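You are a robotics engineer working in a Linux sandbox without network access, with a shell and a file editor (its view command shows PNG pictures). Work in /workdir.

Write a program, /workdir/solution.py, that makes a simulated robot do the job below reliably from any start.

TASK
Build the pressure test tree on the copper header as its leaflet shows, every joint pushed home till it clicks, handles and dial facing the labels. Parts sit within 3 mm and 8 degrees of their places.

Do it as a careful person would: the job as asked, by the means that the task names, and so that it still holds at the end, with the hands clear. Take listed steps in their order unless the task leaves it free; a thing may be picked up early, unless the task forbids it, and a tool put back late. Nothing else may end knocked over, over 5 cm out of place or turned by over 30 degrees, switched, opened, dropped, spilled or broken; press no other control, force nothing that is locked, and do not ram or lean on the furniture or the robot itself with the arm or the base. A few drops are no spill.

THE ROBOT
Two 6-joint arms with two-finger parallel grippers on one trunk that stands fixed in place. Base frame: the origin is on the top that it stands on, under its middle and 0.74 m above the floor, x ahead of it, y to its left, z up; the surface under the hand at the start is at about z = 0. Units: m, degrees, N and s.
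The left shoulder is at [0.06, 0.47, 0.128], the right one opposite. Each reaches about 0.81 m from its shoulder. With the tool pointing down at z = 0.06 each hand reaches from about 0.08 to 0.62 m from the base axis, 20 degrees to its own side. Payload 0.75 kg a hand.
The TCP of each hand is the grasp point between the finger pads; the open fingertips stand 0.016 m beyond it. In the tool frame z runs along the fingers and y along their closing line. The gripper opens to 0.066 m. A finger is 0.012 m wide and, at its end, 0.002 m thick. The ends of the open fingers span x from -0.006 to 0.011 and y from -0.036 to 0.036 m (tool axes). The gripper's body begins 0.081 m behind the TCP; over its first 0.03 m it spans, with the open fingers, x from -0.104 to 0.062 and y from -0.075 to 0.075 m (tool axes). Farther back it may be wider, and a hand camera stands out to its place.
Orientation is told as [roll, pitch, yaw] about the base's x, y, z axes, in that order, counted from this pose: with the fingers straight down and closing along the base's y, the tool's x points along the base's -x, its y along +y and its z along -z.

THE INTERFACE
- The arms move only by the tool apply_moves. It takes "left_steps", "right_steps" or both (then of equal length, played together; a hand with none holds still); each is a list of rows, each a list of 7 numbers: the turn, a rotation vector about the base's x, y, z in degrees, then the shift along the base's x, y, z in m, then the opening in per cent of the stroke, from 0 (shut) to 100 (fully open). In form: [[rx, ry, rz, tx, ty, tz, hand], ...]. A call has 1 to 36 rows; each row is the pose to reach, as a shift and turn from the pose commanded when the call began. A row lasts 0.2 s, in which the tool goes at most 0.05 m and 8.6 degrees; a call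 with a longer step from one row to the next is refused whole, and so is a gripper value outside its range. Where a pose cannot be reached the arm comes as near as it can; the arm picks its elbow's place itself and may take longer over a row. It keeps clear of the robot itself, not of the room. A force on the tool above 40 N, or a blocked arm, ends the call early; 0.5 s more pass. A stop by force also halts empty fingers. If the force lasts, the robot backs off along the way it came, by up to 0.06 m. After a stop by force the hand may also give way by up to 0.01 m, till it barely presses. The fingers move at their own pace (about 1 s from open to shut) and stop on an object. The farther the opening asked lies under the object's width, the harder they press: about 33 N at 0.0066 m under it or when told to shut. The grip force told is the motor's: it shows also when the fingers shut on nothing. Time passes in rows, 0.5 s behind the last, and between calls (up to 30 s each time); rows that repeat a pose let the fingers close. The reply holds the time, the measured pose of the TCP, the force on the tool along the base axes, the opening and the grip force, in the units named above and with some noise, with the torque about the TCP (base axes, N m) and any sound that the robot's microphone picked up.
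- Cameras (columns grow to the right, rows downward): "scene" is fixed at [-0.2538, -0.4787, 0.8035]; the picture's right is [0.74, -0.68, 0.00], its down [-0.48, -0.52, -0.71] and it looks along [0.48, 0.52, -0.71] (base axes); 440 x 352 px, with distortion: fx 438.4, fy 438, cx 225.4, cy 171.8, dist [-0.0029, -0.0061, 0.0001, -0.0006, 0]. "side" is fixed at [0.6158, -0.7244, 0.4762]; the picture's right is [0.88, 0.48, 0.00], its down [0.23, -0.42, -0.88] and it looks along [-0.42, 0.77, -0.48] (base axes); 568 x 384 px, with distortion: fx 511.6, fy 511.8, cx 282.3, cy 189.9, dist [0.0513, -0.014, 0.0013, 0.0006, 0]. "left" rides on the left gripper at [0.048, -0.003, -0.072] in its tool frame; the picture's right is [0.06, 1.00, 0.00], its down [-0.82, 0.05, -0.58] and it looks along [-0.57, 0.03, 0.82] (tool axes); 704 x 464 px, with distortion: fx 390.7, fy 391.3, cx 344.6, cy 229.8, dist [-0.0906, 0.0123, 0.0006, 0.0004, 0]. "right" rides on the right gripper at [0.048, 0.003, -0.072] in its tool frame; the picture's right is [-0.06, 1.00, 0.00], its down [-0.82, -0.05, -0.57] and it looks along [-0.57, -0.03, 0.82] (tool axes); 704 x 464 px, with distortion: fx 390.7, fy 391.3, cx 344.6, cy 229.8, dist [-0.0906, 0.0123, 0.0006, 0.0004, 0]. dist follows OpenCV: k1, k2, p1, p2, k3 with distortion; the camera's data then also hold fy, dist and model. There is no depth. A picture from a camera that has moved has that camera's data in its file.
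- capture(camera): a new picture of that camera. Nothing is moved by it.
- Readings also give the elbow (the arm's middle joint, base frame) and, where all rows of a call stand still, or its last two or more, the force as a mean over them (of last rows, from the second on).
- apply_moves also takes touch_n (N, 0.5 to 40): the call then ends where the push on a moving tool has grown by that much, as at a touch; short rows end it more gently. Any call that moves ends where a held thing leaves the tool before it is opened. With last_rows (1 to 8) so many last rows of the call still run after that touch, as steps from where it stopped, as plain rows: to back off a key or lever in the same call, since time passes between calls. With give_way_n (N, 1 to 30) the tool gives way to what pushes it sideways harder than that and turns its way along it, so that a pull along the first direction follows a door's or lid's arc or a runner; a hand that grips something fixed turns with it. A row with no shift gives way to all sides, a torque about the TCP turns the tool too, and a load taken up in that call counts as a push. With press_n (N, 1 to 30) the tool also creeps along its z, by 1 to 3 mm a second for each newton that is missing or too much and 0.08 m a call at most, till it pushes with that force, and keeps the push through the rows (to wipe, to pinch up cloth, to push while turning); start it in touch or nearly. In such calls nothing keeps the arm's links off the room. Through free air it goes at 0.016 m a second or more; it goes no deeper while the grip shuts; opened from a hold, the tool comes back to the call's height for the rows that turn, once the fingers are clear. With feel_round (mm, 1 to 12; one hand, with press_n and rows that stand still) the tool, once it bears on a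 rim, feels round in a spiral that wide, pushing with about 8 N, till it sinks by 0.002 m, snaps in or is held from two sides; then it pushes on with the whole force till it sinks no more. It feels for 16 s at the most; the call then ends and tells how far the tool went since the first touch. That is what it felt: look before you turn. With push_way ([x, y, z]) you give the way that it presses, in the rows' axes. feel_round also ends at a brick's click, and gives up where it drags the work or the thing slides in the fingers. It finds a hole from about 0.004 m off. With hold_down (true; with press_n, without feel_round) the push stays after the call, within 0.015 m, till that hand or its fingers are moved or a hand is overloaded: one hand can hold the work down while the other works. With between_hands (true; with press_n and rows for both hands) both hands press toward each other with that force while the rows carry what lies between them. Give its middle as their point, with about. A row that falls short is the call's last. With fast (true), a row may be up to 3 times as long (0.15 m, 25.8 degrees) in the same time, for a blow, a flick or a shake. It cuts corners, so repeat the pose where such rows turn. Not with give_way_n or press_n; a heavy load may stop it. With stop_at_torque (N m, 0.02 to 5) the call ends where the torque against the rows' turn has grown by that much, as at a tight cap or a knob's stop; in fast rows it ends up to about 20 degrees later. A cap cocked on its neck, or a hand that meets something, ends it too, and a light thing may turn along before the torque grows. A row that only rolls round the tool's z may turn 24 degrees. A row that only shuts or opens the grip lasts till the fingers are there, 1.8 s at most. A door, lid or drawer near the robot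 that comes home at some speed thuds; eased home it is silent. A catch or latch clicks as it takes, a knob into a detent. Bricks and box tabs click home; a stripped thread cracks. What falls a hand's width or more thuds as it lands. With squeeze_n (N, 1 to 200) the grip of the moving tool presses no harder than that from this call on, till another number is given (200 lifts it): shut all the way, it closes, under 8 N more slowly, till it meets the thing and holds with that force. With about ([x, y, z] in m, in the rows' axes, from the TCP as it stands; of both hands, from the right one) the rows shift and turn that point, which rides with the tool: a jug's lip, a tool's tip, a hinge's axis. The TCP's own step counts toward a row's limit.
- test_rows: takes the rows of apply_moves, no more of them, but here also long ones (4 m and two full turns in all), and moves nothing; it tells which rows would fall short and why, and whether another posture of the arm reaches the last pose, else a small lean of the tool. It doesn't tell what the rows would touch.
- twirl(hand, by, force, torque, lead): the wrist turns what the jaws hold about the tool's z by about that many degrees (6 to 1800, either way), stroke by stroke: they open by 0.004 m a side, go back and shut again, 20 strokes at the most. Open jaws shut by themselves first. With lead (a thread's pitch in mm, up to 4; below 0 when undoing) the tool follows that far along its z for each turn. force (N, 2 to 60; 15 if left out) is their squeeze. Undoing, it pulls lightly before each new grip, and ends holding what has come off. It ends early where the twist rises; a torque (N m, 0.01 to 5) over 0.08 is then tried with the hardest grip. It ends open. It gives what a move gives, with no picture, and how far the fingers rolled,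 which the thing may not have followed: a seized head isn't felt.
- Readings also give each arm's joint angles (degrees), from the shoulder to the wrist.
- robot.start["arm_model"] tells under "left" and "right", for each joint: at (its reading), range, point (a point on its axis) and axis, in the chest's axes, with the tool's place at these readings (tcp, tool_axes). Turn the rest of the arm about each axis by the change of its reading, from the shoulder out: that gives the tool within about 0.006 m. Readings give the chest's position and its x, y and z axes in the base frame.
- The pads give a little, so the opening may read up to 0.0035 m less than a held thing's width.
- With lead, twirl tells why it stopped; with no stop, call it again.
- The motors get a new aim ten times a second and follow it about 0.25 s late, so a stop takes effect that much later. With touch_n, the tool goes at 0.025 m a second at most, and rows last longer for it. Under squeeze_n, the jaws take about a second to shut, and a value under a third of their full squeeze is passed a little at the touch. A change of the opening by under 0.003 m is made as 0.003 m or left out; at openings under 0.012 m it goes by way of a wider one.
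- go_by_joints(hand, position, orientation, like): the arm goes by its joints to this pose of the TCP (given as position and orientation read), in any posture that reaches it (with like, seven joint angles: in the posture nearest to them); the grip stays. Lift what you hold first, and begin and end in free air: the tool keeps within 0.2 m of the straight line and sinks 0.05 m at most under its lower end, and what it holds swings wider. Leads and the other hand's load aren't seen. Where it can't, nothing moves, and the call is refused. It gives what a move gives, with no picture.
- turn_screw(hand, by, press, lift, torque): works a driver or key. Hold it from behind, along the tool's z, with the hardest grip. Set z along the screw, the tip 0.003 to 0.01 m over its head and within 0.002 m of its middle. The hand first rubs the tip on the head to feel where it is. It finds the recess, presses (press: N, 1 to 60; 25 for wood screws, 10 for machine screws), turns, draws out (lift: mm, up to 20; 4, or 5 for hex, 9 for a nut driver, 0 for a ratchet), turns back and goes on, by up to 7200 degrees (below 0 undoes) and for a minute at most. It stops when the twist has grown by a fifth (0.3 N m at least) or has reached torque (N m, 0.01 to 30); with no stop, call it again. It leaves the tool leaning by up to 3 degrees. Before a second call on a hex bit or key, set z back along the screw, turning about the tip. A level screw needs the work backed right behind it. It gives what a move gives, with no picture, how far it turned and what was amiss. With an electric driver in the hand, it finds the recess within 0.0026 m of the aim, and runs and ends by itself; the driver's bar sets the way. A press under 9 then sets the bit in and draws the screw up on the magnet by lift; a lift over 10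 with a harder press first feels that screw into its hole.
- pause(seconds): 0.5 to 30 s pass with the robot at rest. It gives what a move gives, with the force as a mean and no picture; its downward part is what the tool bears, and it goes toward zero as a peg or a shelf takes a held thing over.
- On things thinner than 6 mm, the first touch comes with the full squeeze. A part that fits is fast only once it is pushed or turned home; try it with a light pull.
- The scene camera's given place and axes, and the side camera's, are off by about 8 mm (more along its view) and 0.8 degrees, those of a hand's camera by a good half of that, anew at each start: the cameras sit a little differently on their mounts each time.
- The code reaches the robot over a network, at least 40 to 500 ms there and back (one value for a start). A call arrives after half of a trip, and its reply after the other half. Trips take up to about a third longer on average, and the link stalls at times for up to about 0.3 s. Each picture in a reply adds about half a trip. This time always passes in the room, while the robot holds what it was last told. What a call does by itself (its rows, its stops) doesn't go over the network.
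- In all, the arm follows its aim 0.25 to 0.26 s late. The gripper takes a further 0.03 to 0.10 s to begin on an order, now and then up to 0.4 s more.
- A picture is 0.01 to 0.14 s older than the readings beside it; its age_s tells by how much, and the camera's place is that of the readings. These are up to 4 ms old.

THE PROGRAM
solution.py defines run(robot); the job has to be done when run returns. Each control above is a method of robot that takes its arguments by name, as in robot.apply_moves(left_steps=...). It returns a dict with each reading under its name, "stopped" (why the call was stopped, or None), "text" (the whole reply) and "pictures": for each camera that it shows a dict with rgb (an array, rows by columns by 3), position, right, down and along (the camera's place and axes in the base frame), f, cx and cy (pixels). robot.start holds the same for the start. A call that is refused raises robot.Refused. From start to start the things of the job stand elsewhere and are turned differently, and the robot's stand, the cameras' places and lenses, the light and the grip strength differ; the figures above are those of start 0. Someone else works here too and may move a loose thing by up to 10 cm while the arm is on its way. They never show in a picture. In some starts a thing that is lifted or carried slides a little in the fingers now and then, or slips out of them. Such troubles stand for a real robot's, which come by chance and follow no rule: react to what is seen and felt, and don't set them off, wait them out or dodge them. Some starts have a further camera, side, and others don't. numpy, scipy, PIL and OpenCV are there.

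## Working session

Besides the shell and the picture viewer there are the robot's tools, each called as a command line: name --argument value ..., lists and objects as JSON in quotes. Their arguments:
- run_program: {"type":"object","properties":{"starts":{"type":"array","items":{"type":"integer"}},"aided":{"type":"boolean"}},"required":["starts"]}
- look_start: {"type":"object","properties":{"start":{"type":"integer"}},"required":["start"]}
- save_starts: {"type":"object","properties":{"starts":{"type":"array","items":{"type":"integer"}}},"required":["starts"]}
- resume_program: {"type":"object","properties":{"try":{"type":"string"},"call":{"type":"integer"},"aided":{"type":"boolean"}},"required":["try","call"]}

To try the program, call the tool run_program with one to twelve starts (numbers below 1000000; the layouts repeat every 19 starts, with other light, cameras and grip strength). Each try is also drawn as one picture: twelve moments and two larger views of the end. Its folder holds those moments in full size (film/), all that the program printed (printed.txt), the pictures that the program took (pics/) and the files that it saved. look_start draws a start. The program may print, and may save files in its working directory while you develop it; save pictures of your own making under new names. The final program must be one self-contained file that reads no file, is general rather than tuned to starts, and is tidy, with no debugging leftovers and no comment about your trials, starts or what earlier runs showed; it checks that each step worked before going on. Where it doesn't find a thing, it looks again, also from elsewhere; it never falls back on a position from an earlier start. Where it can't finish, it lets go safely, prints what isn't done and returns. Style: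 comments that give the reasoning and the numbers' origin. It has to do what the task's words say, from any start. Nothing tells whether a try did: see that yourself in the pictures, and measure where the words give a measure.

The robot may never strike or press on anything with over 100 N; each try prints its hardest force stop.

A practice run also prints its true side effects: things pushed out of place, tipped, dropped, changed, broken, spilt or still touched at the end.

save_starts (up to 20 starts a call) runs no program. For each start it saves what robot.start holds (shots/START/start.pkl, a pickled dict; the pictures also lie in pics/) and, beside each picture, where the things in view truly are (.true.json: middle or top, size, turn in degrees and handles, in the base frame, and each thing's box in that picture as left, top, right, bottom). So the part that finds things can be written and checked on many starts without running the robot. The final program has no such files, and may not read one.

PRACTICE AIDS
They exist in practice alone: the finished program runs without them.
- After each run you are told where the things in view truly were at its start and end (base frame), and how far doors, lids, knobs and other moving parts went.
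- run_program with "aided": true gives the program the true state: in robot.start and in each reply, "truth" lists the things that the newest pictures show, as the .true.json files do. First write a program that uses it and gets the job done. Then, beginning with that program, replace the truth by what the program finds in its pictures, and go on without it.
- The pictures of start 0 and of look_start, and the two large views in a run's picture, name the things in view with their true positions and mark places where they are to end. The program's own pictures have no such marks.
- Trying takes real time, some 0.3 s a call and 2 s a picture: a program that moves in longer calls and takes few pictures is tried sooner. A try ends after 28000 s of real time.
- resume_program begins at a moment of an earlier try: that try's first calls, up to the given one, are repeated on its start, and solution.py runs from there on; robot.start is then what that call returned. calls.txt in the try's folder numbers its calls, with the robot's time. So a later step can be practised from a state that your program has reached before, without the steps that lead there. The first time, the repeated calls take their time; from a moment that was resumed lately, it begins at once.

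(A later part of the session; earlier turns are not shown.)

```bash
cd /workdir; cat dev/src/10_base.py dev/src/20_shapes.py dev/src/25_parts.py
```

```text
"""Builds the pressure test tree on the copper header, in the order of its leaflet.

The arms read their own pose some degrees wrong, so the program first calibrates them on the header with the hand
cameras. It finds things by fitting the outlines of measured models to the pictures. Each part is then picked up,
measured in the hand, set loosely into its socket, turned to face the labels, and pushed home from above.

Poses are 4 x 4 matrices, in metres and radians; most functions also take whole stacks of them.
"""
from functools import cached_property, lru_cache
from itertools import product
from operator import itemgetter

import cv2
import numpy as np
from scipy.optimize import least_squares
from scipy.spatial import ConvexHull
from scipy.spatial.transform import Rotation

MM = 1e-3
DEG = np.pi / 180
X, Y, Z = 0, 1, 2
UP = np.array([0, 0, 1.0])
inv, norm, first = np.linalg.inv, np.linalg.norm, itemgetter(0)


# ------------------------------------------------------------------------------------------------------------ poses

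def shift(x=0.0, y=0.0, z=0.0):
    offset = np.stack(np.broadcast_arrays(x, y, z), -1)
    pose = np.tile(np.eye(4), offset.shape[:-1] + (1, 1))
    pose[..., :3, 3] = offset
    return pose


def turn(axis, angle):
    i, j = (axis + 1) % 3, (axis + 2) % 3
    pose = np.tile(np.eye(4), np.shape(angle) + (1, 1))
    pose[..., i, i] = pose[..., j, j] = np.cos(angle)
    pose[..., j, i] = np.sin(angle)
    pose[..., i, j] = -np.sin(angle)
    return pose


def carry(pose, points):
    """The points (n x 3) of a frame, in the frame's parent."""
    return np.asarray(points) @ np.swapaxes(pose[..., :3, :3], -1, -2) + pose[..., None, :3, 3]


def rotvec(matrix):
    return Rotation.from_matrix(matrix[..., :3, :3].reshape(-1, 3, 3)).as_rotvec().reshape(matrix.shape[:-2] + (3,))


def nudge(pose, twist):
    """The pose moved by a small turn and shift (six numbers) in its own axes."""
    step = shift(*twist[3:])
    step[:3, :3] = Rotation.from_rotvec(twist[:3]).as_matrix()
    return pose @ step


def gap(a, b):
    """The twist that nudges a to b."""
    step = inv(a) @ b
    return np.concatenate([rotvec(step), step[..., :3, 3]], -1)


def travel(a, b):
    """The turn and shift from a to b in the base's axes, which is how rows are told."""
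    return np.concatenate([rotvec(b @ inv(a)), b[..., :3, 3] - a[..., :3, 3]], -1)


def wrap(angle):
    return (angle + np.pi) % (2 * np.pi) - np.pi


def grid(*axes):
    """All combinations of the values, as one flat array for each axis."""
    return [a.ravel() for a in np.meshgrid(*axes, indexing="ij")]


def around(step):
    return np.arange(-180, 180, step) * DEG


FINGERS_DOWN = np.diag([-1.0, 1.0, -1.0, 1.0])      # the tool at orientation [0, 0, 0]


def pointing(heading, lean, flip=0):
    """A tool that leans from straight down toward the heading; flipped, its camera is on the upper side."""
    return turn(Z, heading) @ turn(Y, -np.asarray(lean)) @ FINGERS_DOWN @ turn(Z, np.pi * np.asarray(flip))


# ------------------------------------------------------------------------------------------------------- kinematics

# Link lengths and joint ranges are those of arm_model. Its third joint is fixed and left out here, and the left
# arm counts three joints the other way round.
HANDS = ("left", "right")
SHOULDER = {"left": shift(0.06, 0.47, 0.128), "right": shift(0.06, -0.47, 0.128)}
SENSE = {"left": np.array([-1, 1, 1, -1, 1, -1]), "right": np.ones(6)}
UPPER_ARM, CRANK, FOREARM, HAND = np.hypot(0.05955, 0.3), np.arctan2(0.05955, 0.3), 0.3, 0.1997
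# The elbow and the wrist are also kept from being straight, where small moves of the tool swing the joints widely.
# At 33 degrees the elbow has 11 mm of reach to spare, about as much as the command lies off the tool.
JOINT_RANGE = np.array([[-175, -104, 33, -175, 12, -175], [175, 70, 178, 175, 126, 175]]) * DEG


def forward(hand, joints):
    """The tool's pose and the elbow's place."""
    q = np.moveaxis(joints * SENSE[hand], -1, 0)
    elbow = SHOULDER[hand] @ turn(Z, q[0]) @ turn(Y, q[1] + CRANK) @ shift(z=UPPER_ARM)
    wrist = elbow @ turn(Y, q[2] - CRANK) @ shift(z=FOREARM)
    return wrist @ turn(Z, q[3]) @ turn(Y, q[4]) @ turn(Z, q[5]) @ shift(z=HAND), elbow[..., :3, 3]


def backward(hand, tool):
    """The joints for a tool pose, elbow up. Out of reach, the elbow comes out straight and so out of range."""
    wrist = tool[..., :3, 3] - HAND * tool[..., :3, Z] - SHOULDER[hand][:3, 3]
    x, y, z = np.moveaxis(wrist, -1, 0)
    bend = np.arccos(np.clip((x * x + y * y + z * z - UPPER_ARM ** 2 - FOREARM ** 2)
                             / (2 * UPPER_ARM * FOREARM), -1, 1))
    waist = np.arctan2(y, x)
    lean = np.arctan2(np.hypot(x, y), z) - np.arctan2(FOREARM * np.sin(bend), UPPER_ARM + FOREARM * np.cos(bend))
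    rest = turn(Y, -lean - bend) @ turn(Z, -waist) @ tool
    return np.stack([waist, lean - CRANK, bend + CRANK, np.arctan2(rest[..., 1, 2], rest[..., 0, 2]),
                     np.arccos(np.clip(rest[..., 2, 2], -1, 1)),
                     np.arctan2(rest[..., 2, 1], -rest[..., 2, 0])], -1) * SENSE[hand]


# ----------------------------------------------------------------------------------------------------------- shapes

WOOD, BRASS, COPPER, RED, BLUE, WHITE, GREEN, BLACK, BORE = range(9)
COLLET, STEEL = WOOD, WHITE                         # the cameras cannot tell these apart
ALONG_X, ALONG_Y = turn(Y, np.pi / 2), turn(X, -np.pi / 2)


class Shape:
    """A rigid thing made of turned pieces and convex blocks, given in mm. It serves for outlines and clearances."""

    def __init__(self, step=1.5):
        self.step = step * MM                       # spacing of the points along edges
        self.lathes, self.hulls, self.points, self.tangents = [], [], [], []

    def lathe(self, profile, axis=np.eye(4), at=(0, 0, 0)):
        """profile: rows of radius, height and the material from there to the next row."""
        corners = np.array([row[:2] for row in profile]) * MM
        frame = shift(*np.multiply(at, MM)) @ axis
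        self.lathes.append((frame, corners, np.array([row[2] for row in profile[:-1]])))
        for r, z in corners[corners[:, 0] > 0]:
            t = np.linspace(0, 2 * np.pi, int(2 * np.pi * r / self.step), endpoint=False)
            self.points.append(carry(frame, np.c_[r * np.cos(t), r * np.sin(t), z + 0 * t]))
            self.tangents.append(np.c_[-np.sin(t), np.cos(t), 0 * t] @ frame[:3, :3].T)
        return self

    def hull(self, corners, material):
        corners = np.array(corners) * MM
        hull = ConvexHull(corners)
        self.hulls.append((np.unique(hull.equations.round(7), axis=0), material, corners))
        for i, neighbours in enumerate(hull.neighbors):
            for k, j in enumerate(neighbours):
                if j > i and hull.equations[i, :3] @ hull.equations[j, :3] < 0.9999:
                    points, tangents = self.line(*corners[np.delete(hull.simplices[i], k)])
                    self.points.append(points)
                    self.tangents.append(tangents)
        return self

    def box(self, xs, ys, zs, material):
        return self.hull(list(product(xs, ys, zs)), material)

    def hexagon(self, flats, heights, material):
        r = flats / np.sqrt(3)
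        return self.hull([(r * np.sin(a), r * np.cos(a), z) for a in around(60) for z in heights], material)

    def line(self, a, b):
        n = int(norm(b - a) / self.step + 0.3)
        return a + np.outer((np.arange(n) + 0.5) / max(n, 1), b - a), np.tile((b - a) / norm(b - a), (n, 1))

    @cached_property
    def bounds(self):
        points = np.concatenate(self.points)
        return np.array(list(product(*zip(points.min(0), points.max(0)))))

    @cached_property
    def skin(self):
        """Points of its edges, about 5 mm apart."""
        points = np.concatenate(self.points)
        return points[np.unique(points // (5 * MM), axis=0, return_index=True)[1]]

    def edges(self, eye):
        """Points and tangents of all creases, and of the outlines that the turned pieces show to the eye."""
        points, tangents = list(self.points), list(self.tangents)
        for frame, corners, _ in self.lathes:
            x, y, z = (eye - frame[:3, 3]) @ frame[:3, :3]
            for (r0, z0), (r1, z1) in zip(corners[:-1], corners[1:]):
                if abs(z1 - z0) < 0.7 * self.step:
                    continue
                cosine = (r0 + (r1 - r0) * (z - z0) / (z1 - z0)) / (np.hypot(x, y) + 1e-9)
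                for t in np.arctan2(y, x) + np.array([-1, 1]) * np.arccos(cosine) if abs(cosine) < 1 else ():
                    c, s = np.cos(t), np.sin(t)
                    line = self.line(*carry(frame, [[r0 * c, r0 * s, z0], [r1 * c, r1 * s, z1]]))
                    points.append(line[0])
                    tangents.append(line[1])
        return np.concatenate(points), np.concatenate(tangents)

    def cast(self, eye, rays):
        """How far each unit ray from the eye goes before it meets the shape, and the material there."""
        depth, material = np.full(len(rays), np.inf), np.full(len(rays), WOOD)

        def passing(middle, radius):
            along = rays @ (middle - eye)
            return np.flatnonzero((norm(middle - eye) ** 2 - along ** 2 < radius ** 2) & (along > -radius))

        def meet(i, t, found):
            nearer = t < depth[i]
            depth[i[nearer]], material[i[nearer]] = t[nearer], np.broadcast_to(found, t.shape)[nearer]

        with np.errstate(all="ignore"):
            for frame, corners, materials in self.lathes:
                low, high = corners[:, 1].min(), corners[:, 1].max()
                i = passing(frame[:3] @ [0, 0, (low + high) / 2, 1], np.hypot(corners[:, 0].max(), (high - low) / 2))
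                if not len(i):
                    continue
                e, d = (eye - frame[:3, 3]) @ frame[:3, :3], rays[i] @ frame[:3, :3]
                dd, de, ee, dz = (d[:, :2] ** 2).sum(1)[:, None], (d[:, :2] @ e[:2])[:, None], e[:2] @ e[:2], d[:, 2:]
                (r0, z0), (r1, z1) = corners[:-1].T, corners[1:].T
                slope = (r1 - r0) / (z1 - z0)
                radius = r0 + slope * (e[2] - z0)
                a, b = dd - (slope * dz) ** 2, de - slope * dz * radius
                root = np.sqrt(b * b - a * (ee - radius ** 2))
                t = np.array([-b - root, -b + root]) / a
                cone = np.where(((e[2] + t * dz - z0) * (e[2] + t * dz - z1) <= 0) & (t > 0), t, np.inf).min(0)
                t = (z0 - e[2]) / dz
                rr = dd * t * t + 2 * de * t + ee
                ring = np.where(((rr - r0 ** 2) * (rr - r1 ** 2) <= 0) & (t > 0), t, np.inf)
                t = np.where(z0 == z1, ring, cone)
                meet(i, t.min(1), materials[t.argmin(1)])
            for planes, found, corners in self.hulls:
                i = passing(corners.mean(0), norm(corners - corners.mean(0), axis=1).max())
                slope = rays[i] @ planes[:, :3].T
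                t = -(planes[:, :3] @ eye + planes[:, 3]) / slope
                enter, leave = np.where(slope < 0, t, -np.inf).max(1), np.where(slope > 0, t, np.inf).min(1)
                meet(i, np.where((enter <= leave) & (enter > 0), enter, np.inf), found)
        return depth, material

    def distance(self, points):
        """A lower bound on each point's distance from the shape; negative inside it."""
        least = np.full(len(points), np.inf)
        for frame, corners, _ in self.lathes:
            x, y, z = ((points - frame[:3, 3]) @ frame[:3, :3]).T
            side = np.hypot(x, y) - corners[:, 0].max()
            end = np.maximum(z - corners[:, 1].max(), corners[:, 1].min() - z)
            least = np.minimum(least, np.where((side > 0) & (end > 0), np.hypot(side, end), np.maximum(side, end)))
        for planes, _, _ in self.hulls:
            least = np.minimum(least, (planes[:, :3] @ points.T + planes[:, 3:]).max(0))
        return least


# All sizes below were measured by fitting these outlines to close pictures from the calibrated hand cameras.

SOCKET_SPACING, SOCKET_TOP = 85.0, 68.2
SOCKET_SIDE = {RED: 1, BLUE: 0, WHITE: -1}          # HOT, COLD and RETURN along the header's y
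LABEL_MIDDLE = (-48.0, 19.3)                        # x and z


def socket(top, way=1):
    """The profile of a push-fit socket from the bottom of its bore out, over the chamfered collet, to the brass."""
    return [(r, top - way * depth, material) for r, depth, material in (
        (0, 22, BORE), (8.35, 22, BORE), (8.35, 3.5, COLLET), (8.35, 1.5, COLLET), (9.85, 0, COLLET), (12.1, 0, COLLET),
        (12.1, 3.6, BRASS), (13.5, 3.6, BRASS))]


def header_shape():
    """Its origin lies on the bench under the middle socket, and the labels are on its -x side."""
    shape = Shape(2.5).box((-66, 43), (-133, 133), (0, 19.1), WOOD)
    for colour, side in SOCKET_SIDE.items():
        y = side * SOCKET_SPACING
        shape.box((-56.55, -39.45), (y - 26, y + 26), (18, LABEL_MIDDLE[1]), colour)
        shape.lathe(socket(SOCKET_TOP) + [(13.5, 41.8, BRASS), (12.9, 31.8)], at=(0, y, 0))
        shape.lathe([(11, -19.1, BRASS), (12.9, -19.1, BRASS), (12.9, 19.1, BRASS), (11, 19.1)], ALONG_Y, (0, y, 31.8))
    for s in (-1, 1):
        shape.lathe([(11, 19.1 * s, COPPER), (11, 37 * s, STEEL), (12.1, 37 * s, STEEL), (12.1, 47.8 * s, STEEL),
                     (11, 47.8 * s, COPPER), (11, 65.9 * s)], ALONG_Y, (0, 0, 31.8))
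        shape.lathe([(11, 104.1 * s, COPPER), (11, 115.5 * s, COPPER), (12.3, 115.5 * s, COPPER),
                     (12.3, 130.1 * s, COPPER), (0, 130.1 * s)], ALONG_Y, (0, 0, 31.8))
    return shape


def strip_shape():
    shape = Shape(5).box((-100, 100), (-30, 30), (0, 11.7), WOOD)
    for x in (-70, 0, 70):
        shape.lathe([(7, 11.7, WOOD), (7, 28, WOOD), (0, 28)], at=(x, 0, 0))
    return shape


HEADER, PEG_STRIP = header_shape(), strip_shape()
PIPE_BLOCK = Shape(5).box((-100, 100), (-55, 55), (0, 19), WOOD)
BLOCK_HOLES = shift(*grid([-70 * MM, 0, 70 * MM], [32.7 * MM, -32.7 * MM]))
LEAFLET_WIDTH, LEAFLET_TOP = 420, (179, 265)        # an easel: its face leans back from the origin to this x and z
LEAFLET = Shape(15).hull([(x, s * LEAFLET_WIDTH / 2, z) for x, z in ((0, 0), LEAFLET_TOP, (193, 0)) for s in (-1, 1)],
                         WHITE)
TRUNK = Shape(10).lathe([(45, 0, BLACK), (45, 60, BLACK), (0, 60)]).lathe([(20, 60, BLACK), (20, 800)])
for at in (60, 470, 0), (60, -470, 0):              # the arms' feet
    TRUNK.lathe([(105, 0, BLACK), (105, 12, BLACK), (0, 12)], at=at).lathe([(62, 12, BLACK), (62, 85, BLACK), (0, 85)], at=at)


# A part's z runs up its axis from its lower end, and its handle or dial faces -x, as on the finished tree.

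def pipe_shape(colour):
    """A dark ring marks how deep its lower end goes in. In the hand, that ring is often all that shows a slide."""
    return Shape().lathe([(6, 0, colour), (7.95, 0, colour), (7.95, 21.2, BORE), (7.95, 22.8, colour), (7.95, 72, colour),
                          (6, 72, colour), (6, 0)])


def valve_shape(colour):
    shape = Shape().lathe([(15.1, 28.2, BRASS), (15.1, 41.8)]).lathe([(4.9, -14, BRASS), (4.9, -20.4)], ALONG_X,
                                                                     (0, 0, 35))
    for s in (-1, 1):
        shape.lathe([(15.1, 35 + 6.8 * s, BRASS), (13.5, 35 + 13.7 * s)])
        shape.lathe(socket(35 + 35 * s, s) + [(13.5, 35 + 13.7 * s)])
    bevelled = np.array([3.75, 20.8, 6.8]) - 1.4 * (1 - np.eye(3))
    return shape.hull([(-24.15, 0, 35) + corner * signs for corner in bevelled for signs in product((-1, 1), repeat=3)],
                      colour)


def spigot(material):
    return Shape().lathe([(0, 0, material), (7, 0, material), (7.95, 1, material), (7.95, 30.2)])


def arrestor_shape():
    return spigot(COPPER).lathe([(7.95, 30.2, COPPER), (13.05, 39, COPPER), (13.05, 51.5, BLACK),
                                 (13.05, 80.3, COPPER), (13.05, 92.5, COPPER), (10, 98, COPPER), (0, 98)])


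def gauge_shape():
    return spigot(BRASS).hexagon(17.8, (30.2, 41.5), BRASS).lathe(
        [(0, 11, BLACK), (25, 11, BLACK), (25, -11, WHITE), (0, -11)], ALONG_X, (0, 0, 66))


def nipple_shape():
    return spigot(BRASS).hexagon(22.2, (30.2, 45.8), BRASS).lathe(
        [(4, 45.8, BRASS), (4, 58.3, GREEN), (4.85, 58.3, GREEN), (4.85, 69, GREEN), (0, 69)])


@lru_cache(maxsize=None)
def finger_shape(opening_mm):
    """The fingers as their own camera sees them, in the tool's axes. They taper, and their tips meet first."""
    shape = Shape(1)
    for s in (-1, 1):
        inner = opening_mm / 2
        tip = product((-0.9, 9), (s * inner, s * (inner + 1.9)), (16,))
        root = product((-29.4, 24.4), (s * (inner + 7.8), s * (inner + 36)), (-62,))
        shape.hull([*tip, *root], BLACK)
        shape.lathe([(0, s * (inner + 7.8), BLACK), (9.5, s * (inner + 7.8), BLACK), (9.5, s * (inner + 30), BLACK),
                     (0, s * (inner + 30))], ALONG_Y, (19, 0, -50))
    return shape


# ------------------------------------------------------------------------------------------------------------ parts

# Heights over the bench, in mm, at which the joints of a finished stack open: each part goes 21.5 mm deep.
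JOINT_DEPTH = 21.5
PIPE_TOP = SOCKET_TOP - JOINT_DEPTH + 72
VALVE_TOP = PIPE_TOP - JOINT_DEPTH + 70


def lying(height, middle, rolls=(0,), rise=0):
    """Poses on the bench, about the middle of the part; unrolled, its -x side is up."""
    return [shift(z=height * MM) @ turn(Y, (90 - rise) * DEG) @ turn(Z, roll * DEG) @ shift(z=-middle * MM)
            for roll in rolls]


def on_axis(low, high):
    return np.outer(np.linspace(low, high, 8), [0, 0, MM])


def ring(axis, radius, height):
    return (shift(z=height) @ turn(axis, around(45)))[:, :3] @ [0, radius, 0, 1] * MM


class Kind:
    """What parts of one sort share. Lengths are given in mm.

    mouth: the height of the joint that it goes into.   play: how much higher it rests till it has clicked.
    holds: where the fingers can take it: height on its axis, width there, dislike, and perhaps the only headings.
    rests: groups of poses in which it can lie about.   keyed: it must face the labels.
    probes: points in it that show a material (None: its own colour) from any side, or that must not.
    hollow: how deep the shut fingertips sink into its upper end.
    """

    def __init__(self, length, middle, mouth, play, holds, rests, probes, keyed=False, hollow=0):
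        self.hollow = hollow * MM
        self.length, self.middle, self.mouth, self.play = length * MM, middle * MM, mouth * MM, play * MM
        self.holds, self.rests, self.probes, self.keyed = holds, rests, probes, keyed
        self.end_for_end = shift(z=self.length) @ turn(X, np.pi)


STANDING = [np.eye(4)]
FACES, EDGES = np.array([-90, 90]) * DEG, np.array([0, 180]) * DEG
PIPE = Kind(72, 36, SOCKET_TOP, 1.7,
            holds=[(54, 15.9, 0), (42, 15.9, 0.2)],
            rests=[STANDING, lying(8, 36)],
            probes=[(None, on_axis(26, 68), True), (None, ring(Z, 5, 32), True), (None, ring(Z, 5, 62), True),
                    (None, on_axis(80, 90), False), (None, on_axis(-16, -8), False), (None, ring(Z, 17, 32), False),
                    (None, ring(Z, 17, 62), False)])
VALVE = Kind(70, 35, PIPE_TOP, 13, keyed=True, hollow=10,
             holds=[(35, 30.2, 0), (54, 27, 0.1), (60, 27, 0.3), (16, 27, 0.3), (10, 27, 0.5)],
             rests=[STANDING, lying(15, 35, (-72, -50, -25, 0, 25, 50, 72)), lying(27.5, 35, [180], rise=29)],
             probes=[(None, np.linspace((-24, -17, 35), (-24, 17, 35), 8) * MM, True), (BRASS, on_axis(8, 22), True),
                     (BRASS, on_axis(48, 62), True)])
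ARRESTOR = Kind(98, 60, VALVE_TOP, 1.2,
                holds=[(52, 26.1, 0), (67, 26.1, 0.1), (82, 26.1, 0.5), (12, 15.9, 2)],
                rests=[lying(13, 60)],
                probes=[(BLACK, on_axis(55, 77), True), (COPPER, on_axis(4, 46), True), (COPPER, on_axis(85, 94), True)])
GAUGE = Kind(92, 66, VALVE_TOP, 1.2, keyed=True,
             holds=[(66, 51, 0, EDGES), (68, 22, 0, FACES), (34, 19, 0.6, EDGES), (12, 15.9, 2)],
             rests=[lying(11, 66, [180]), lying(11, 66), lying(25, 66, (-90, 90), rise=15)],
             probes=[(BRASS, on_axis(3, 33), True), (BRASS, on_axis(-14, -8), False),
                     ((BLACK, WHITE), ring(X, 18, 66), True)])
NIPPLE = Kind(69, 38, VALVE_TOP, 1.2,
              holds=[(38, 24, 0), (12, 15.9, 2), (63, 9.7, 2)],
              rests=[lying(11, 38, rise=6)],
              probes=[(GREEN, on_axis(60, 67), True), (BRASS, on_axis(3, 28), True), (BRASS, on_axis(32, 54), True)])


class Part:
    def __init__(self, name, kind, shape, stack):
        self.name, self.kind, self.shape, self.stack = name, kind, shape, stack
        self.pose = None                            # None while it is not known where it is
        self.last_pose = None
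        self.missed = []                            # tool poses in which taking or pressing it has failed
        self.seated = self.home = False
        self.pushes = self.dead_ends = 0
        self.either_end = kind is VALVE             # its ends look alike, yet only one clicks onto a pipe
        self.probes = [(np.ravel(stack if materials is None else materials), *rest) for materials, *rest in kind.probes]

    def lose(self):
        """Its pose is in doubt till it is seen again."""
        self.last_pose, self.pose, self.seated = self.pose, None, False

    def middle(self, pose=None):
        return (self.pose if pose is None else pose)[..., :3, :] @ [0, 0, self.kind.middle, 1]

    def alike(self, a, b):
        near = norm(self.middle(a) - self.middle(b), axis=-1) < 12 * MM
        return near & (abs(a[..., :3, Z] @ b[:3, Z]) > 0.85) & ((a[..., :3, X] @ b[:3, X] > 0.7) | (not self.kind.keyed))


def parts_in_order():
    """The leaflet's steps: pipes, valves of the same colours, arrestor on HOT, gauge on COLD, nipple on RETURN."""
    colours = {"red": RED, "blue": BLUE, "white": WHITE}
    return [*(Part(f"{name} pipe", PIPE, pipe_shape(colour), colour) for name, colour in colours.items()),
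            *(Part(f"{name} valve", VALVE, valve_shape(colour), colour) for name, colour in colours.items()),
            Part("arrestor", ARRESTOR, arrestor_shape(), RED), Part("gauge", GAUGE, gauge_shape(), BLUE),
            Part("nipple", NIPPLE, nipple_shape(), WHITE)]
```

```bash
cd /workdir; cat dev/src/70_job.py
```

```text
# -------------------------------------------------------------------------------------------------------- the bench

# Where the bench has not been surveyed, the hands keep over all that can stand on it (pipes: 72 mm), and before a
# leaflet that is taken to run along its whole far side, from 0.4 m on. Both reach from y = 0 to the right.
UNSEEN_PARTS = Shape(300).box((-200, 800), (-1800, 0), (-10, 85), WOOD)
UNSEEN_LEAFLET = Shape(300).hull([(400 + x, y, z) for x, z in ((0, 0), LEAFLET_TOP, (400, 0), (400, LEAFLET_TOP[1]))
                                  for y in (-1800, 0)], WHITE)
# The bench ends at stud walls. The left one can be as near as the left arm's foot allows, and is 0.63 m from the header.
SIDE_WALL = Shape(300).box((-400, 900), (0, 200), (0, 900), WOOD)
BACK_WALL = Shape(300).box((690, 900), (-900, 900), (0, 900), WOOD)
# To the right lies the next job. Its round trim plate is nearest; this is the room that it takes, from the header.
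NEXT_JOB = Shape(20).lathe([(0, 0, STEEL), (87, 0, STEEL), (87, 34, STEEL), (0, 34)], at=(-15, -480, 0)).box(
    (105, 155), (-545, -430), (0, 38), STEEL)
PARKED_ARM = Shape(100).box((-60, 390), (-80, 80), (240, 600), BLACK)
PARKING = {"left": shift(0.27, 0.45, 0.27), "right": shift(0.27, -0.47, 0.27)}
HEADER_MARKS = np.c_[tuple(grid([-48, 0], [-85, -42, 0, 42, 85], [35]))] * MM
BENCH = np.c_[tuple(grid(np.arange(0.05, 0.56, 0.02), np.arange(-0.5, 0.51, 0.02), [0.015]))]


class Bench:
    """What is known of the bench, and how the arms get about on it and look at it."""

    def __init__(self, robot):
        self.link = Link(robot)
        self.arms = [Arm(self.link, hand) for hand in HANDS]
        self.parts = parts_in_order()
        self.fixtures = {"trunk": (TRUNK, np.eye(4))}
        self.bounds = [(UNSEEN_PARTS, shift(y=0.9)), (UNSEEN_LEAFLET, shift(y=0.9)), (SIDE_WALL, shift(y=0.575)),
                       (BACK_WALL, np.eye(4))]
        self.doubt = 30 * MM                        # how far from its reading a hand may be, till it is calibrated
        self.header = None
        self.random = np.random.default_rng(0)

    def scenery(self, *but):
        """Shapes and poses of all that is known to show in pictures."""
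        return [*self.fixtures.values(),
                *((part.shape, part.pose) for part in self.parts if part.pose is not None and part not in but)]

    def obstacles(self, arm, *but):
        parked = (PARKED_ARM, shift(y=PARKING[self.other(arm).hand][Y, 3]))
        loose = [NEXT_JOB, *(part.shape for part in self.parts if not part.seated)]
        return [(shape, pose, shape in loose, self.doubt + 8 * MM * (shape in (LEAFLET, TRUNK)))
                for shape, pose in [*self.scenery(*but), *self.bounds, parked]]

    # ---- getting about

    def other(self, arm):
        return self.arms[self.arms[0] is arm]

    def park(self, arm):
        """Before its own shoulder, out of the other arm's way."""
        joints = arm.joints_for(PARKING[arm.hand] @ FINGERS_DOWN)
        return abs(arm.joints - joints).max() < 8 * DEG or self.move(arm, joints)

    def move(self, arm, goal, load=None, but=()):
        """Takes the arm through free air to these joints; tells whether it got there."""
        path = find_path(arm, goal, self.obstacles(arm, *but), load, self.random)
        return path is not None and arm.follow(path, 30 * MM if load is None else 20 * MM)

    def go(self, arm, goal, **options):
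        return self.park(self.other(arm)) and self.move(arm, goal, **options)

    # ---- looking

    def viewpoints(self, arm, points, distances, most_lean):
        """Chance postures in which the arm's camera looks at some of the points, and which of them each one sees."""
        n, draw = 3000, self.random.uniform
        tool = pointing(draw(-np.pi, np.pi, n), draw(0, most_lean, n)) @ turn(Z, draw(-np.pi, np.pi, n))
        # The fingers leave the upper part of the picture free, so the aim is a little above its middle.
        aimed = carry(tool @ arm.mount, [[0, -0.15, 1]] * draw(*distances, (n, 1, 1)))[:, 0]
        joints = arm.joints_for(shift(*(self.random.choice(points, n) - aimed).T) @ tool)
        joints = joints[slack(joints) > 8 * DEG][:500]
        table = clearances(arm, joints, STROKE, self.obstacles(arm))
        joints = joints[(table[:, :SLACK].min(1) > 20 * MM)
                        & (abs(arm.tool_at(joints)[:, Y, 3] - SHOULDER[arm.hand][Y, 3]) < 0.65)]
        camera = arm.tool_at(joints) @ arm.mount
        seen = carry(inv(camera), points)
        sees = arm.in_sight(seen) & (norm(seen, axis=-1) < 1.2 * distances[1])
        return joints, sees, (camera[:, None, Z, 3] - points[:, Z]) / norm(seen, axis=-1)

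    def tour(self, stops):
        """Takes a picture at each of the (arm, joints), the nearest next."""
        views = []
        for arm in self.arms:
            left = [joints for owner, joints in stops if owner is arm]
            while left:
                joints = left.pop(int(np.argmin(abs(left - arm.joints).max(1))))
                if self.go(arm, joints):
                    arm.set_opening(STROKE)
                    views.append(arm.look(close=False))
        return views

    def survey(self, points, distances=(0.24, 0.33), most=18):
        """Pictures that together show each of the points twice, from at least 45 degrees above."""
        options = [(arm, joints, sees & (steep > 0.7)) for arm in self.arms
                   for joints, sees, steep in zip(*self.viewpoints(arm, points, distances, 45 * DEG))]
        sights, wanted, stops = np.array([option[2] for option in options]), np.full(len(points), 2), []
        while options and len(stops) < most and (sights @ wanted).max() > 0.02 * len(points):
            best = (sights @ wanted).argmax()
            stops.append(options[best][:2])
            wanted = np.maximum(wanted - sights[best], 0)
            sights[best] = False
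        return self.tour(stops)

    def look_around(self, arm, points, count):
        """Pictures of the points from postures that differ as much as may be."""
        joints, sees, steep = self.viewpoints(arm, points, (0.19, 0.3), 90 * DEG)
        joints = joints[(sees.mean(1) >= 0.8) & (steep.min(1) > 0.4)]
        chosen = list(joints[:1])
        while 0 < len(chosen) < count:
            chosen.append(joints[norm((joints[:, None] - chosen) * [2, 2, 2, 1, 1.5, 0.5], axis=2).min(1).argmax()])
        return self.tour([(arm, posture) for posture in chosen])

    def calibrate(self):
        """Surveys the bench, finds the header and calibrates both arms on it. Gives all the pictures."""
        for arm in self.arms:
            arm.set_opening(STROKE)
            arm.mind_fingers(arm.look(close=False))
        views = []
        for _ in range(3):
            views += self.survey(BENCH)
            if all(measure_mount(arm, [view for view in views if view.arm is arm][-6:]) for arm in self.arms):
                for view in views:
                    sight_header(view)
                if any(view.header for view in views):
                    break
        else:
            raise Stuck("the header was not found")
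        for _ in range(3):
            header, good = calibrate(self.arms, views)
            short = [arm for arm in self.arms if sum(view.arm is arm for view in good) < 11]
            if not short:
                break
            for arm in short:
                fresh = self.look_around(arm, carry(header, HEADER_MARKS), 10)
                for view in fresh:
                    sight_header(view)
                views += fresh
            header, _ = calibrate(self.arms, views)
            for view in views:
                sight_header(view, header)
        self.header, good = calibrate(self.arms, views)
        if min(sum(view.arm is arm for view in good) for arm in self.arms) < 6:
            raise Stuck("the arms could not be calibrated")
        self.fixtures["header"], self.doubt = (HEADER, self.header), 0
        return views

    def find_fixtures(self, views):
        """Finds the pipes' block and the peg strip, which are screwed down square to the header, and the leaflet."""
        heading, side = np.arctan2(self.header[Y, X], self.header[X, X]), self.header[Y, 3]
        for name, shape in (("block", PIPE_BLOCK), ("strip", PEG_STRIP)):
            top = top_view(views, shape.hulls[0][2][:, Z].max(), pine)
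            for known, pose in self.fixtures.values():
                top[known.distance(carry(inv(pose), MAP_PLACES)).reshape(MAP_SIZE) < 12 * MM] = pine(0)
            pose, contrast = find_border(top, rectangle(shape), heading, 0)
            if contrast > 0.12:
                self.fixtures[name] = shape, pose
        # Beyond 0.5 m to the header's right stands another job, which is not surveyed.
        self.bounds[0] = UNSEEN_PARTS, shift(y=side - 0.5)
        self.bounds[2] = SIDE_WALL, shift(y=max(0.575, side + 0.62))
        self.bounds.append((NEXT_JOB, self.header))
        half = LEAFLET_WIDTH / 2
        pose, contrast = find_border(top_view(views, 0, paper), [(25, half), (0, half), (0, -half), (25, -half)],
                                     heading, 12 * DEG)
        if contrast > 0.5:
            self.fixtures["leaflet"] = LEAFLET, pose
            self.bounds[1] = UNSEEN_LEAFLET, shift(y=side - 0.48)

    def find_parts(self, views, parts):
        """Seeks the parts, first for clear finds, which then hide what lies behind them, then for weaker ones."""
        for enough in (0.55, 0.35):
            missing = [part for part in parts if part.pose is None]
            maps = [view.material_maps() * ~view.hidden(self.scenery()) for view in views if missing]
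            for part in missing:
                hints = [] if part.last_pose is None else [part.last_pose]
                if part.kind is PIPE and "block" in self.fixtures:
                    hints.extend(self.fixtures["block"][1] @ BLOCK_HOLES)
                part.pose = find_part(part, views, maps, self.scenery(), enough, hints)

    def centre_block(self):
        """Three pipes in a row of its holes tell the block's place better than its faint edges do."""
        pipes = [part.pose[:3, 3] for part in self.parts if part.kind is PIPE and part.pose is not None]
        if "block" in self.fixtures and len(pipes) == 3:
            pose = self.fixtures["block"][1]
            x, y, _ = carry(inv(pose), pipes).T
            if np.ptp(y) < 8 * MM:
                self.fixtures["block"] = PIPE_BLOCK, pose @ shift(x.mean(), y.mean() - np.sign(y.mean()) * BLOCK_HOLES[0, Y, 3])
```

```bash
cd /workdir; cat dev/src/80_work.py
```

```text
# ---------------------------------------------------------------------------------------------------------- the job

FACING = 3 * DEG                                    # well inside the 8 allowed; a part cannot be turned after its click
RIM = JOINT_DEPTH * MM                              # how high over its place a part is as it meets its socket
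ENTERED = RIM - 4.5 * MM                            # any lower, it is past the socket's chamfer
# The right end of a valve meets its pipe's seal 13 mm over its place and clicks from 6 mm; the other end just slides on.
SLID_ON = 4 * MM
DRAG = 20 * MM
TIGHT = 2.5                                         # a pick costs this much with about two clearances at their least


def grip_height(held):
    """The height on a held part's axis that lies between the pads."""
    return (inv(held) @ [GRIP_SPOT, 0, 6 * MM, 1])[Z]


def note(*words):  # DEV
    pass  # DEV
# DEV
# DEV
class Job(Bench):
    def place(self, part):
        """Where the part belongs."""
        return self.header @ shift(0, SOCKET_SIDE[part.stack] * SOCKET_SPACING * MM, part.kind.mouth - RIM)

    def yaw(self, part):
        turned = inv(self.header) @ part.pose
        return np.arctan2(turned[Y, X], turned[X, X])

    def height(self, part):
        return (part.pose - self.place(part))[Z, 3]

    def in_socket(self, part):
        return (part.pose is not None and norm((part.pose - self.place(part))[:2, 3]) < 6 * MM
                and abs(self.height(part)) < ENTERED and part.pose[Z, Z] > np.cos(10 * DEG))

    # ---- measuring

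    def sight(self, views, part, guess, turns, shifts):
        """How well close pictures show the part about where it is guessed, and its pose there, or None."""
        others = self.scenery(part)
        pose, _, found, length = fit_outline(views, part.shape, guess, trust(guess, turns, shifts, part.kind.middle),
                                             others, (10, 8, 6, 4, 3, 3))
        score = found * np.sqrt(match(views, part.shape, pose, others)[0]) * (length > 15)
        note("  sight", part.name, travel(guess, pose), found, length, score)
        return score, pose if score > 0.3 else None

    def check_bench(self, view, part):
        """Measures a loose part anew, and those beside it: someone may have moved them."""
        for other in self.parts:
            if (other is not part and other.pose is not None and not other.seated and view.shows(other.middle())
                    and norm(other.middle() - part.middle()) < 0.1
                    and match([view], other.shape, other.pose, self.scenery(other))[1] > 0.6):
                _, pose = self.sight([view], other, other.pose, 2 * DEG, 2 * MM)
                other.pose = other.pose if pose is None else pose
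        part.lose()
        _, part.pose = self.sight([view], part, part.last_pose, 3 * DEG, np.array([4, 4, 2]) * MM)

    def check_socket(self, view, part):
        """Measures a part that should stand in its socket. Its height was felt, and shows poorly from above."""
        part.lose()
        _, part.pose = self.sight([view], part, part.last_pose, np.array([2, 2, 12]) * DEG, np.array([2, 2, 0.7]) * MM)
        part.seated = self.in_socket(part)
        if part.pose is not None:  # DEV
            note("  socket", (part.pose - self.place(part))[:3, 3] / MM, self.yaw(part) / DEG, np.arccos(part.pose[Z, Z]) / DEG)

    def in_hand(self, view, part, guess):
        """The held part's pose in the tool, as far as the picture shows it.

        The pads keep it centred, but let it slide and swing between them.
        """
        to_camera, others, spot = inv(view.arm.mount), view.staged(self.scenery(part)), grip_height(guess)
        pivot = shift(*carry(guess, [[0, 0, spot]])[0])

        def staging(pose):
            return [(part.shape, to_camera @ pose), *others]

        def fit(swing, slide):
            start = pivot @ turn(Y, swing * DEG) @ inv(pivot) @ guess @ shift(z=slide * MM)
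            weight = trust(start, np.array([4, 7, 4]) * DEG, np.array([4, 0.7, 4]) * MM, spot)
            weight[2, :] = weight[:, 2] = 0
            weight[2, 2] = (10 * DEG) ** -2
            pose, _, found, length = fit_outline([view], part.shape, start, weight, (), (12, 9, 6, 4, 3, 3), staging)
            score = found * np.sqrt(view.colour_match(staging(pose))[0]) * (length > 25)
            # A part seldom moves in the fingers, so it takes a clearly longer match of outlines to say that it has.
            return score * length / (1.15 if swing or slide else 1), score, pose

        fits = [fit(0, slide) for slide in (0, -7, 7, -14, 14)]
        if max(fits, key=first)[1] < 0.45:
            fits += [fit(swing, slide) for swing in (-40, -20, 20, 40) for slide in (-10, 0, 10)]
        _, score, pose = max(fits, key=first)
        note("  in hand", travel(guess, pose), score)
        return pose if score > 0.28 else guess

    def find_in_socket(self, part):
        """Looks at the part's socket from several sides, which shows the height of what is in it."""
        place, views = self.place(part), []
        for arm in sorted(self.arms, key=lambda arm: norm((arm.tool - place)[:3, 3])):
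            if len(views) < 3:
                views += self.look_around(arm, carry(place, on_axis(15, part.kind.length / MM)), 4)
        guesses = [shift(z=height) @ place @ turn(Z, yaw) for yaw in (around(30) if part.kind.keyed else [0])
                   for height in np.arange(0, part.kind.play, 6 * MM)]
        if views:
            guesses.sort(key=lambda guess: -match(views, part.shape, guess, self.scenery(part))[0])
            _, part.pose = max((self.sight(views, part, guess, np.array([3, 3, 15]) * DEG, np.array([2, 2, 5]) * MM)
                                for guess in guesses[:5]), key=first)
        part.seated = self.in_socket(part)
        if part.seated and part.kind is VALVE and self.height(part) < SLID_ON:
            part.pose, part.seated, part.either_end = part.pose @ VALVE.end_for_end, False, False

    def search(self, part):
        """Looks for a part with new pictures: where it last was, then all over the bench, then from nearer by."""
        last, rounds = part.last_pose, [(BENCH, (0.24, 0.36), 18), (BENCH, (0.18, 0.26), 30)]
        if last is not None:
            rounds.insert(0, (BENCH[norm((BENCH - part.middle(last))[:, :2], axis=1) < 0.17], (0.24, 0.33), 6))
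        for points, distances, most in rounds:
            if last is not None and norm((last - self.place(part))[:2, 3]) < 30 * MM and last[Z, 3] > 30 * MM:
                self.find_in_socket(part)
            if part.pose is None:
                self.find_parts(self.survey(points, distances, most), [part])
                if part.pose is not None and part.kind is VALVE and last is not None and part.pose[:3, Z] @ last[:3, Z] < 0:
                    part.pose = part.pose @ VALVE.end_for_end
            if part.pose is not None:
                return
        raise Stuck(f"the {part.name} was not found")

    # ---- handling

    def back_off(self, arm, opening, tool):
        """Lets go and draws back along the fingers, to the stand-off from this pose."""
        arm.set_opening(opening)
        arm.close_in(tool @ shift(z=-STAND_OFF), -tool[:3, Z], (40,), tries=1, watch=False)

    def lift(self, arm, height):
        arm.close_in(shift(z=height) @ arm.tool, UP, (20,), tries=1, watch=False)

    def draw_out(self, arm, part, depth, opening):
        """Draws the held part up out of a hole, or lets go of it if it jams; tells whether it came.

        The shoulder starts late, by its play, which tilts the tool, and a part jams at 2 degrees. So each step aims
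        only 4 mm above where the tool has got to.
        """
        start = arm.tool
        for _ in range(25):
            risen = (arm.tool - start)[Z, 3]
            if risen > depth:
                return True
            if arm.close_in(shift(z=risen + 4 * MM) @ start, UP, (), tries=1):
                break
            note("  drawn", travel(start, arm.tool), arm.reading("wrist_force"))
        part.lose()
        self.back_off(arm, opening, arm.tool)
        return False

    def take(self, part, pick, measure):
        """Comes to the part, measuring it twice on the way, and shuts the fingers on it; tells whether they hold it."""
        arm, planned, spot = pick.arm, pick.pose @ pick.grasp, [[0, 0, pick.grasp[Z, 3]]]
        arm.set_opening(STROKE)
        if not self.go(arm, arm.joints_for(planned @ shift(z=-STAND_OFF))):
            part.missed.append(planned)
            return False
        for short, stations, tries in ((30 * MM, (14,), 1), (0, (19, 11, 6, 3), 4)):
            measure(arm.look(), part)
            if part.pose is None:
                break
            if not part.kind.keyed:
                part.pose = part.pose @ turn(Z, -gap(pick.pose, part.pose)[Z])
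            # The tool keeps the planned turn, for which its clearances were reckoned.
            moved = (carry(part.pose, spot) - carry(pick.pose, spot))[0]
            if norm(moved) > 7 * MM or norm(gap(pick.pose, part.pose)[:3]) > 12 * DEG:
                break
            arm.set_opening(pick.opening)
            if arm.close_in(shift(*moved) @ planned @ shift(z=-short), planned[:3, Z], stations, tries):
                note("  touched", arm.reading("wrist_force"), travel(shift(*moved) @ planned, arm.tool))
                break
        else:
            note("  at grasp", travel(shift(*moved) @ planned, arm.tool), arm.reading("wrist_force"))
            arm.set_opening(0)
            note("  grip", arm.opening / MM, pick.width / MM)
            if abs(arm.opening + 1.7 * MM - pick.width) < 4 * MM:       # the pads give by about 1.7 mm
                return True
        part.missed.append(planned)
        self.back_off(arm, max(arm.asked_opening, pick.opening), planned)
        return False

    def pick_up(self, part, pick):
        """Takes the part off the bench; gives its pose in the tool, or None."""
        note("pick", part.name, pick.arm.hand, pick.cost, pick.grasp[:3, 3] / MM, np.arccos(-pick.grasp[Z, Z]) / DEG, pick.arm.joints_for(pick.pose @ pick.grasp) / DEG)
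        part.pose = pick.pose
        if not self.take(part, pick, self.check_bench):
            return None
        held, depth = inv(pick.arm.tool) @ part.pose, RIM * (abs(part.pose[Z, Z]) > 0.9)
        if depth and not self.draw_out(pick.arm, part, depth, pick.opening):
            return None
        self.lift(pick.arm, LIFT - depth)
        return shift(y=-carry(held, [[0, 0, grip_height(held)]])[0, Y]) @ held     # the fingers have centred it

    def plan(self, part, pose, early=False):
        """The best pick that leads straight to the socket, and the best of any: when it is the part's turn, or early."""
        pose = flattened(pose) if part.kind is GAUGE else pose
        built = [] if early else [other for other in self.parts[:self.parts.index(part)] if not other.home]
        stacks = [(other.shape, self.place(other), False, 0) for other in built]
        picks = [plan_pick(arm, part, pose, self.place(part), self.obstacles(arm, part, *built) + stacks) for arm in self.arms]
        return [best_of(column) for column in zip(*picks)]

    def think_again(self, part, deed):
        """No plan was found. The part may have been measured wrong, so it is looked for anew, twice at most."""
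        part.dead_ends += 1
        if part.dead_ends > 2:
            raise Stuck(f"no hand can {deed} the {part.name}")
        note("THINK AGAIN", deed)
        part.lose()

    def touch(self, part, point, stroke):
        """Cost, tool pose and arm of the best way to make a stroke with the shut fingertips."""
        return min(((*plan_touch(arm, part, point, stroke, self.obstacles(arm, part)), arm) for arm in self.arms), key=first)

    def drag(self, part):
        """Draws a part that no hand can get round a little way into the open, with the shut fingertips on its top."""
        skin, others, options = carry(part.pose, part.shape.skin), self.scenery(part), []
        spots = carry(part.pose, np.outer([0.2, 0.5, 0.8], UP) * part.kind.length) + UP * 0.1
        spots[:, Z] -= [part.shape.cast(carry(inv(part.pose), [spot])[0], -part.pose[Z:Z + 1, :3])[0][0] for spot in spots]
        for strokes, stroke in product((1, 2.5), turn(Z, around(45))[:, :3, X] * DRAG):
            free = all(shape.distance(carry(inv(pose), skin + stroke)).min() > 0 for shape, pose in others)
            pick = free and self.plan(part, shift(*strokes * stroke) @ part.pose, early=True)[1]
            for spot in spots[np.isfinite(spots[:, Z])] if pick else ():
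                cost, tool, arm = self.touch(part, spot, stroke)
                options.append((pick.cost + cost + strokes + norm(spot - part.middle()) / DRAG, tool, arm, stroke))
        cost, tool, arm, stroke = min(options, key=first, default=[np.inf] * 4)
        if cost == np.inf:
            return self.think_again(part, "get at")
        note("drag", arm.hand, cost, stroke / MM, np.arccos(-tool[Z, Z]) / DEG)
        part.missed.append(tool)
        arm.set_opening(0)
        if self.go(arm, arm.joints_for(shift(z=LIFT) @ tool)):
            arm.close_in(tool, -UP, (28, 18, 10, 4))
            arm.play(np.zeros((4, 6)), press_n=3, push_way=[0, 0, -1])
            note("  on top", travel(tool, arm.tool), arm.reading("wrist_force"))
            arm.play(np.outer(np.linspace(0.1, 1, 10), np.r_[0, 0, 0, 1.2 * stroke]), press_n=2, push_way=[0, 0, -1])
            note("  dragged", travel(tool, arm.tool), arm.reading("wrist_force"))
            self.lift(arm, LIFT)
            part.lose()

    def set_aside(self, part):
        """Moves a part into the open beforehand, if the stacks that come before it would bar the way to it."""
        for _ in range(6):
            if part.pose is None:
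                self.search(part)
            later = self.plan(part, part.pose)[1]
            if later and later.cost < TIGHT:
                return
            now = self.plan(part, part.pose, early=True)[1]
            if later and (not now or later.cost < now.cost + 1):
                return
            if not now:
                self.drag(part)
            elif (held := self.pick_up(part, now)) is not None:
                self.lay_down(part, now, self.in_hand(now.arm.look(), part, held))

    def bring(self, part):
        """Picks the part up and sets it loosely into its socket, or else down where that can be done from."""
        direct, any_pick = self.plan(part, part.pose)
        pick = direct or any_pick
        if pick is None:
            return self.drag(part)
        arm, held, seat = pick.arm, self.pick_up(part, pick), None
        if held is None:
            return
        for _ in range(10):
            if not arm.holding:
                break
            seen = self.in_hand(arm.look(), part, held)
            moved, held = travel(held, seen), seen
            part.pose = arm.tool @ held
            if seat is None or norm(moved[:3]) > 6 * DEG or norm(moved[3:]) > 6 * MM:
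                seat = plan_seat(arm, part, held, pick.opening, self.place(part), self.obstacles(arm, part))
                if seat is None:
                    break
                if not self.carry_to(arm, part, held, shift(z=LIFT) @ seat):
                    seat = None
                continue
            bears = self.insert(arm, part, held, seat)
            height = self.height(part)
            if not arm.holding:
                break
            if part.kind is VALVE and height < SLID_ON and not bears:
                note("reversed")
                part.either_end, held, seat = False, held @ VALVE.end_for_end, None
            elif bears and height < ENTERED:
                part.pose = shift(z=height - part.kind.play) @ seat if part.kind is VALVE else seat
                self.back_off(arm, pick.opening, arm.tool)
                arm.set_opening(STROKE)
                return self.check_socket(arm.look(), part)
            if not self.draw_out(arm, part, RIM - height, pick.opening):
                return
            self.lift(arm, LIFT + part.kind.play - max(RIM, height))
        self.lay_down(part, pick, held)

    def carry_to(self, arm, part, held, pose):
        return self.move(arm, arm.joints_for(pose @ inv(held)), carry(held, part.shape.skin[::3]), [part])

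    def insert(self, arm, part, held, seat):
        """Lowers the held part into its socket in small steps; tells whether it came to bear, well short of the click."""
        home, felt = shift(z=-part.kind.play) @ seat @ inv(held), False
        arm.close_in(shift(z=RIM + 2 * MM) @ home, -UP, (16, 10, 6, 3))
        bearing = 4.5 + np.clip(arm.load, 0, 3)                     # the joints' friction reads as up to 3 N
        log = [travel(home, arm.tool)[3:] / MM, arm.load]  # DEV
        for _ in range(20):
            part.pose = arm.tool @ held
            height = self.height(part)
            if height < (SLID_ON if part.kind is VALVE else -5 * MM) or not arm.holding or self.link.clicked:
                break
            if arm.load < bearing:
                arm.close_in(shift(z=height - (3.5 if height > 6 * MM else 2) * MM) @ home, -UP, (), tries=1)
            elif ENTERED < height < RIM + 8 * MM and not felt:      # it stands on the rim
                arm.play(np.zeros((3, 6)), press_n=6, feel_round=5, push_way=[0, 0, -1])
                felt = True
                log.append("felt")  # DEV
            else:
                break
            log.append("%.1f/%.0f" % (travel(home, arm.tool)[5] / MM, arm.load))  # DEV
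        note("  insert", *log, travel(home, arm.tool), arm.reading("wrist_force"))
        return arm.load >= bearing or self.link.clicked

    def lay_down(self, part, pick, held):
        """Lays the held part on a free spot, if possible on one from which a hand can take it to its socket.

        Failing that, it goes back to where it was taken from.
        """
        arm, opening, choices = pick.arm, pick.opening, []
        for pose in rest_choices(arm, part, held, opening, self.obstacles(arm, part), self.random)[:40] if arm.holding else ():
            direct, any_pick = self.plan(part, pose)
            choices.append((direct.cost if direct else 10 + (any_pick.cost if any_pick else 10), pose))
            if len(choices) >= 4 and min(choices, key=first)[0] < 0.2 * len(choices):      # ever less choosy
                break
        note("  spots", *(cost for cost, _ in choices))
        for _, pose in [*sorted(choices, key=first)[:5], (0, pick.pose @ pick.grasp @ held)]:
            if arm.holding and self.carry_to(arm, part, held, shift(z=LIFT) @ pose):
                arm.close_in(shift(z=-3 * MM) @ pose @ inv(held), -UP, (32, 20, 11, 5))     # till it touches
                note("laid", part.middle(pose) / MM, travel(pose, arm.tool @ held), arm.reading("wrist_force"))
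                part.pose = arm.tool @ held
                part.lose()                                         # it may roll
                return self.back_off(arm, opening, arm.tool)
        if arm.holding:
            raise Stuck(f"the {part.name} could not be laid down")
        part.pose, part.either_end = arm.tool @ held, part.kind is VALVE
        part.lose()
        print(f"The {part.name} slipped out of the fingers.")

    def twist(self, part):
        """Turns a seated part toward the labels, by as much as one grip allows."""
        pose = shift(z=self.height(part)) @ self.place(part) @ turn(Z, self.yaw(part))
        plans = [plan_twist(arm, part, pose, -self.yaw(part), self.obstacles(arm, part)) for arm in self.arms]
        pick = best_of(pick for pick, _ in plans)
        if pick is None:
            return self.think_again(part, "turn")
        arm, angle = pick.arm, plans[self.arms.index(pick.arm)][1]
        note("twist", part.name, arm.hand, pick.cost, angle / DEG, pick.grasp[:3, 3] / MM, np.arccos(-pick.grasp[Z, Z]) / DEG)
        if not self.take(part, pick, self.check_socket):
            return
        if part.kind is VALVE:                      # round, so the fingers do not square it
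            angle -= gap(pick.pose, part.pose)[Z]
        else:
            part.pose = pick.pose
        start, axis = arm.tool, self.place(part)
        arc = axis @ turn(Z, np.linspace(0, angle, 30)) @ inv(axis) @ start
        arm.follow(arm.joints_for(arc), 6 * MM)
        for _ in range(3):
            short = travel(arm.tool, arc[-1])[Z]
            if abs(short) > 0.7 * DEG:
                arm.ramp(travel(arm.tool, axis @ turn(Z, short) @ inv(axis) @ arm.tool))
        note("  twisted", travel(arc[-1], arm.tool), arm.reading("wrist_force"))
        part.pose = part.pose @ turn(Z, angle)
        self.back_off(arm, pick.opening, arm.tool)
        arm.set_opening(STROKE)
        self.check_socket(arm.look(), part)

    def press(self, part):
        """Pushes a seated part home with the shut fingertips, after a last look at how it faces."""
        end = [[0, 0, part.kind.length]]
        top = carry(shift(z=self.height(part)) @ self.place(part), end)[0]
        cost, tool, arm = self.touch(part, top, -UP * (part.kind.play + part.kind.hollow))
        if tool is None:
            return self.think_again(part, "press")
        note("press", arm.hand, cost, np.arccos(-tool[Z, Z]) / DEG)
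        part.missed.append(tool)
        arm.set_opening(STROKE)
        if not self.go(arm, arm.joints_for(shift(z=LIFT) @ tool)):
            return
        self.check_socket(arm.look(), part)
        if not part.seated or part.kind.keyed and abs(self.yaw(part)) > FACING + DEG:
            return
        # A loose part may lean by 5 degrees. The fingers go to where its top is, and then bring that onto the axis.
        tool = shift(*(carry(part.pose, end)[0] - top)) @ tool
        arm.set_opening(0)
        arm.close_in(shift(z=2 * MM - 0.6 * part.kind.hollow) @ tool, -UP, (28, 18, 10, 4))
        note("  over top", travel(tool, arm.tool), arm.reading("wrist_force"))
        part.home = arm.push_down(FINGERTIP - UP * part.kind.hollow / 2, top, min(10 * part.pushes, 30))
        part.pushes += 1
        self.lift(arm, LIFT + part.kind.play + part.kind.hollow)
        if part.home:
            part.pose = self.place(part) @ turn(Z, self.yaw(part))
        else:
            part.lose()

    def fit(self, part):
        """Goes on with a part, always by what was last seen of it, till it has clicked home."""
        self.link.clicked = False
        for _ in range(30):
            if part.home:
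                return
            if part.pose is None:
                self.search(part)
            elif not part.seated:
                self.bring(part)
            elif part.kind.keyed and abs(self.yaw(part)) > FACING and not self.link.clicked:
                self.twist(part)
            else:
                self.press(part)
        raise Stuck(f"the {part.name} would not go home")

    def prepare(self):
        views = self.calibrate()
        self.find_fixtures(views)
        self.find_parts(views, self.parts)
        self.centre_block()

    def let_go(self, arm):
        """Lowers whatever the hand still holds till it touches, lets it go and parks."""
        if arm.holding:
            arm.ramp(np.r_[0, 0, 0, 0, 0, -arm.tool[Z, 3]], touch_n=8)
            self.back_off(arm, min(arm.opening + 12 * MM, STROKE), arm.tool)
        self.park(arm)


def run(robot):
    job = Job(robot)
    try:
        job.prepare()
        for part in job.parts:
            job.set_aside(part)
        for part in job.parts:
            job.fit(part)
    except (Stuck, robot.Refused) as reason:
        print(f"Stopped: {reason}.")
    for arm in job.arms:
        job.let_go(arm)
    missing = [part.name for part in job.parts if not part.home]
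    print(f"Not done: {', '.join(missing)}." if missing else "The tree is built.")
```

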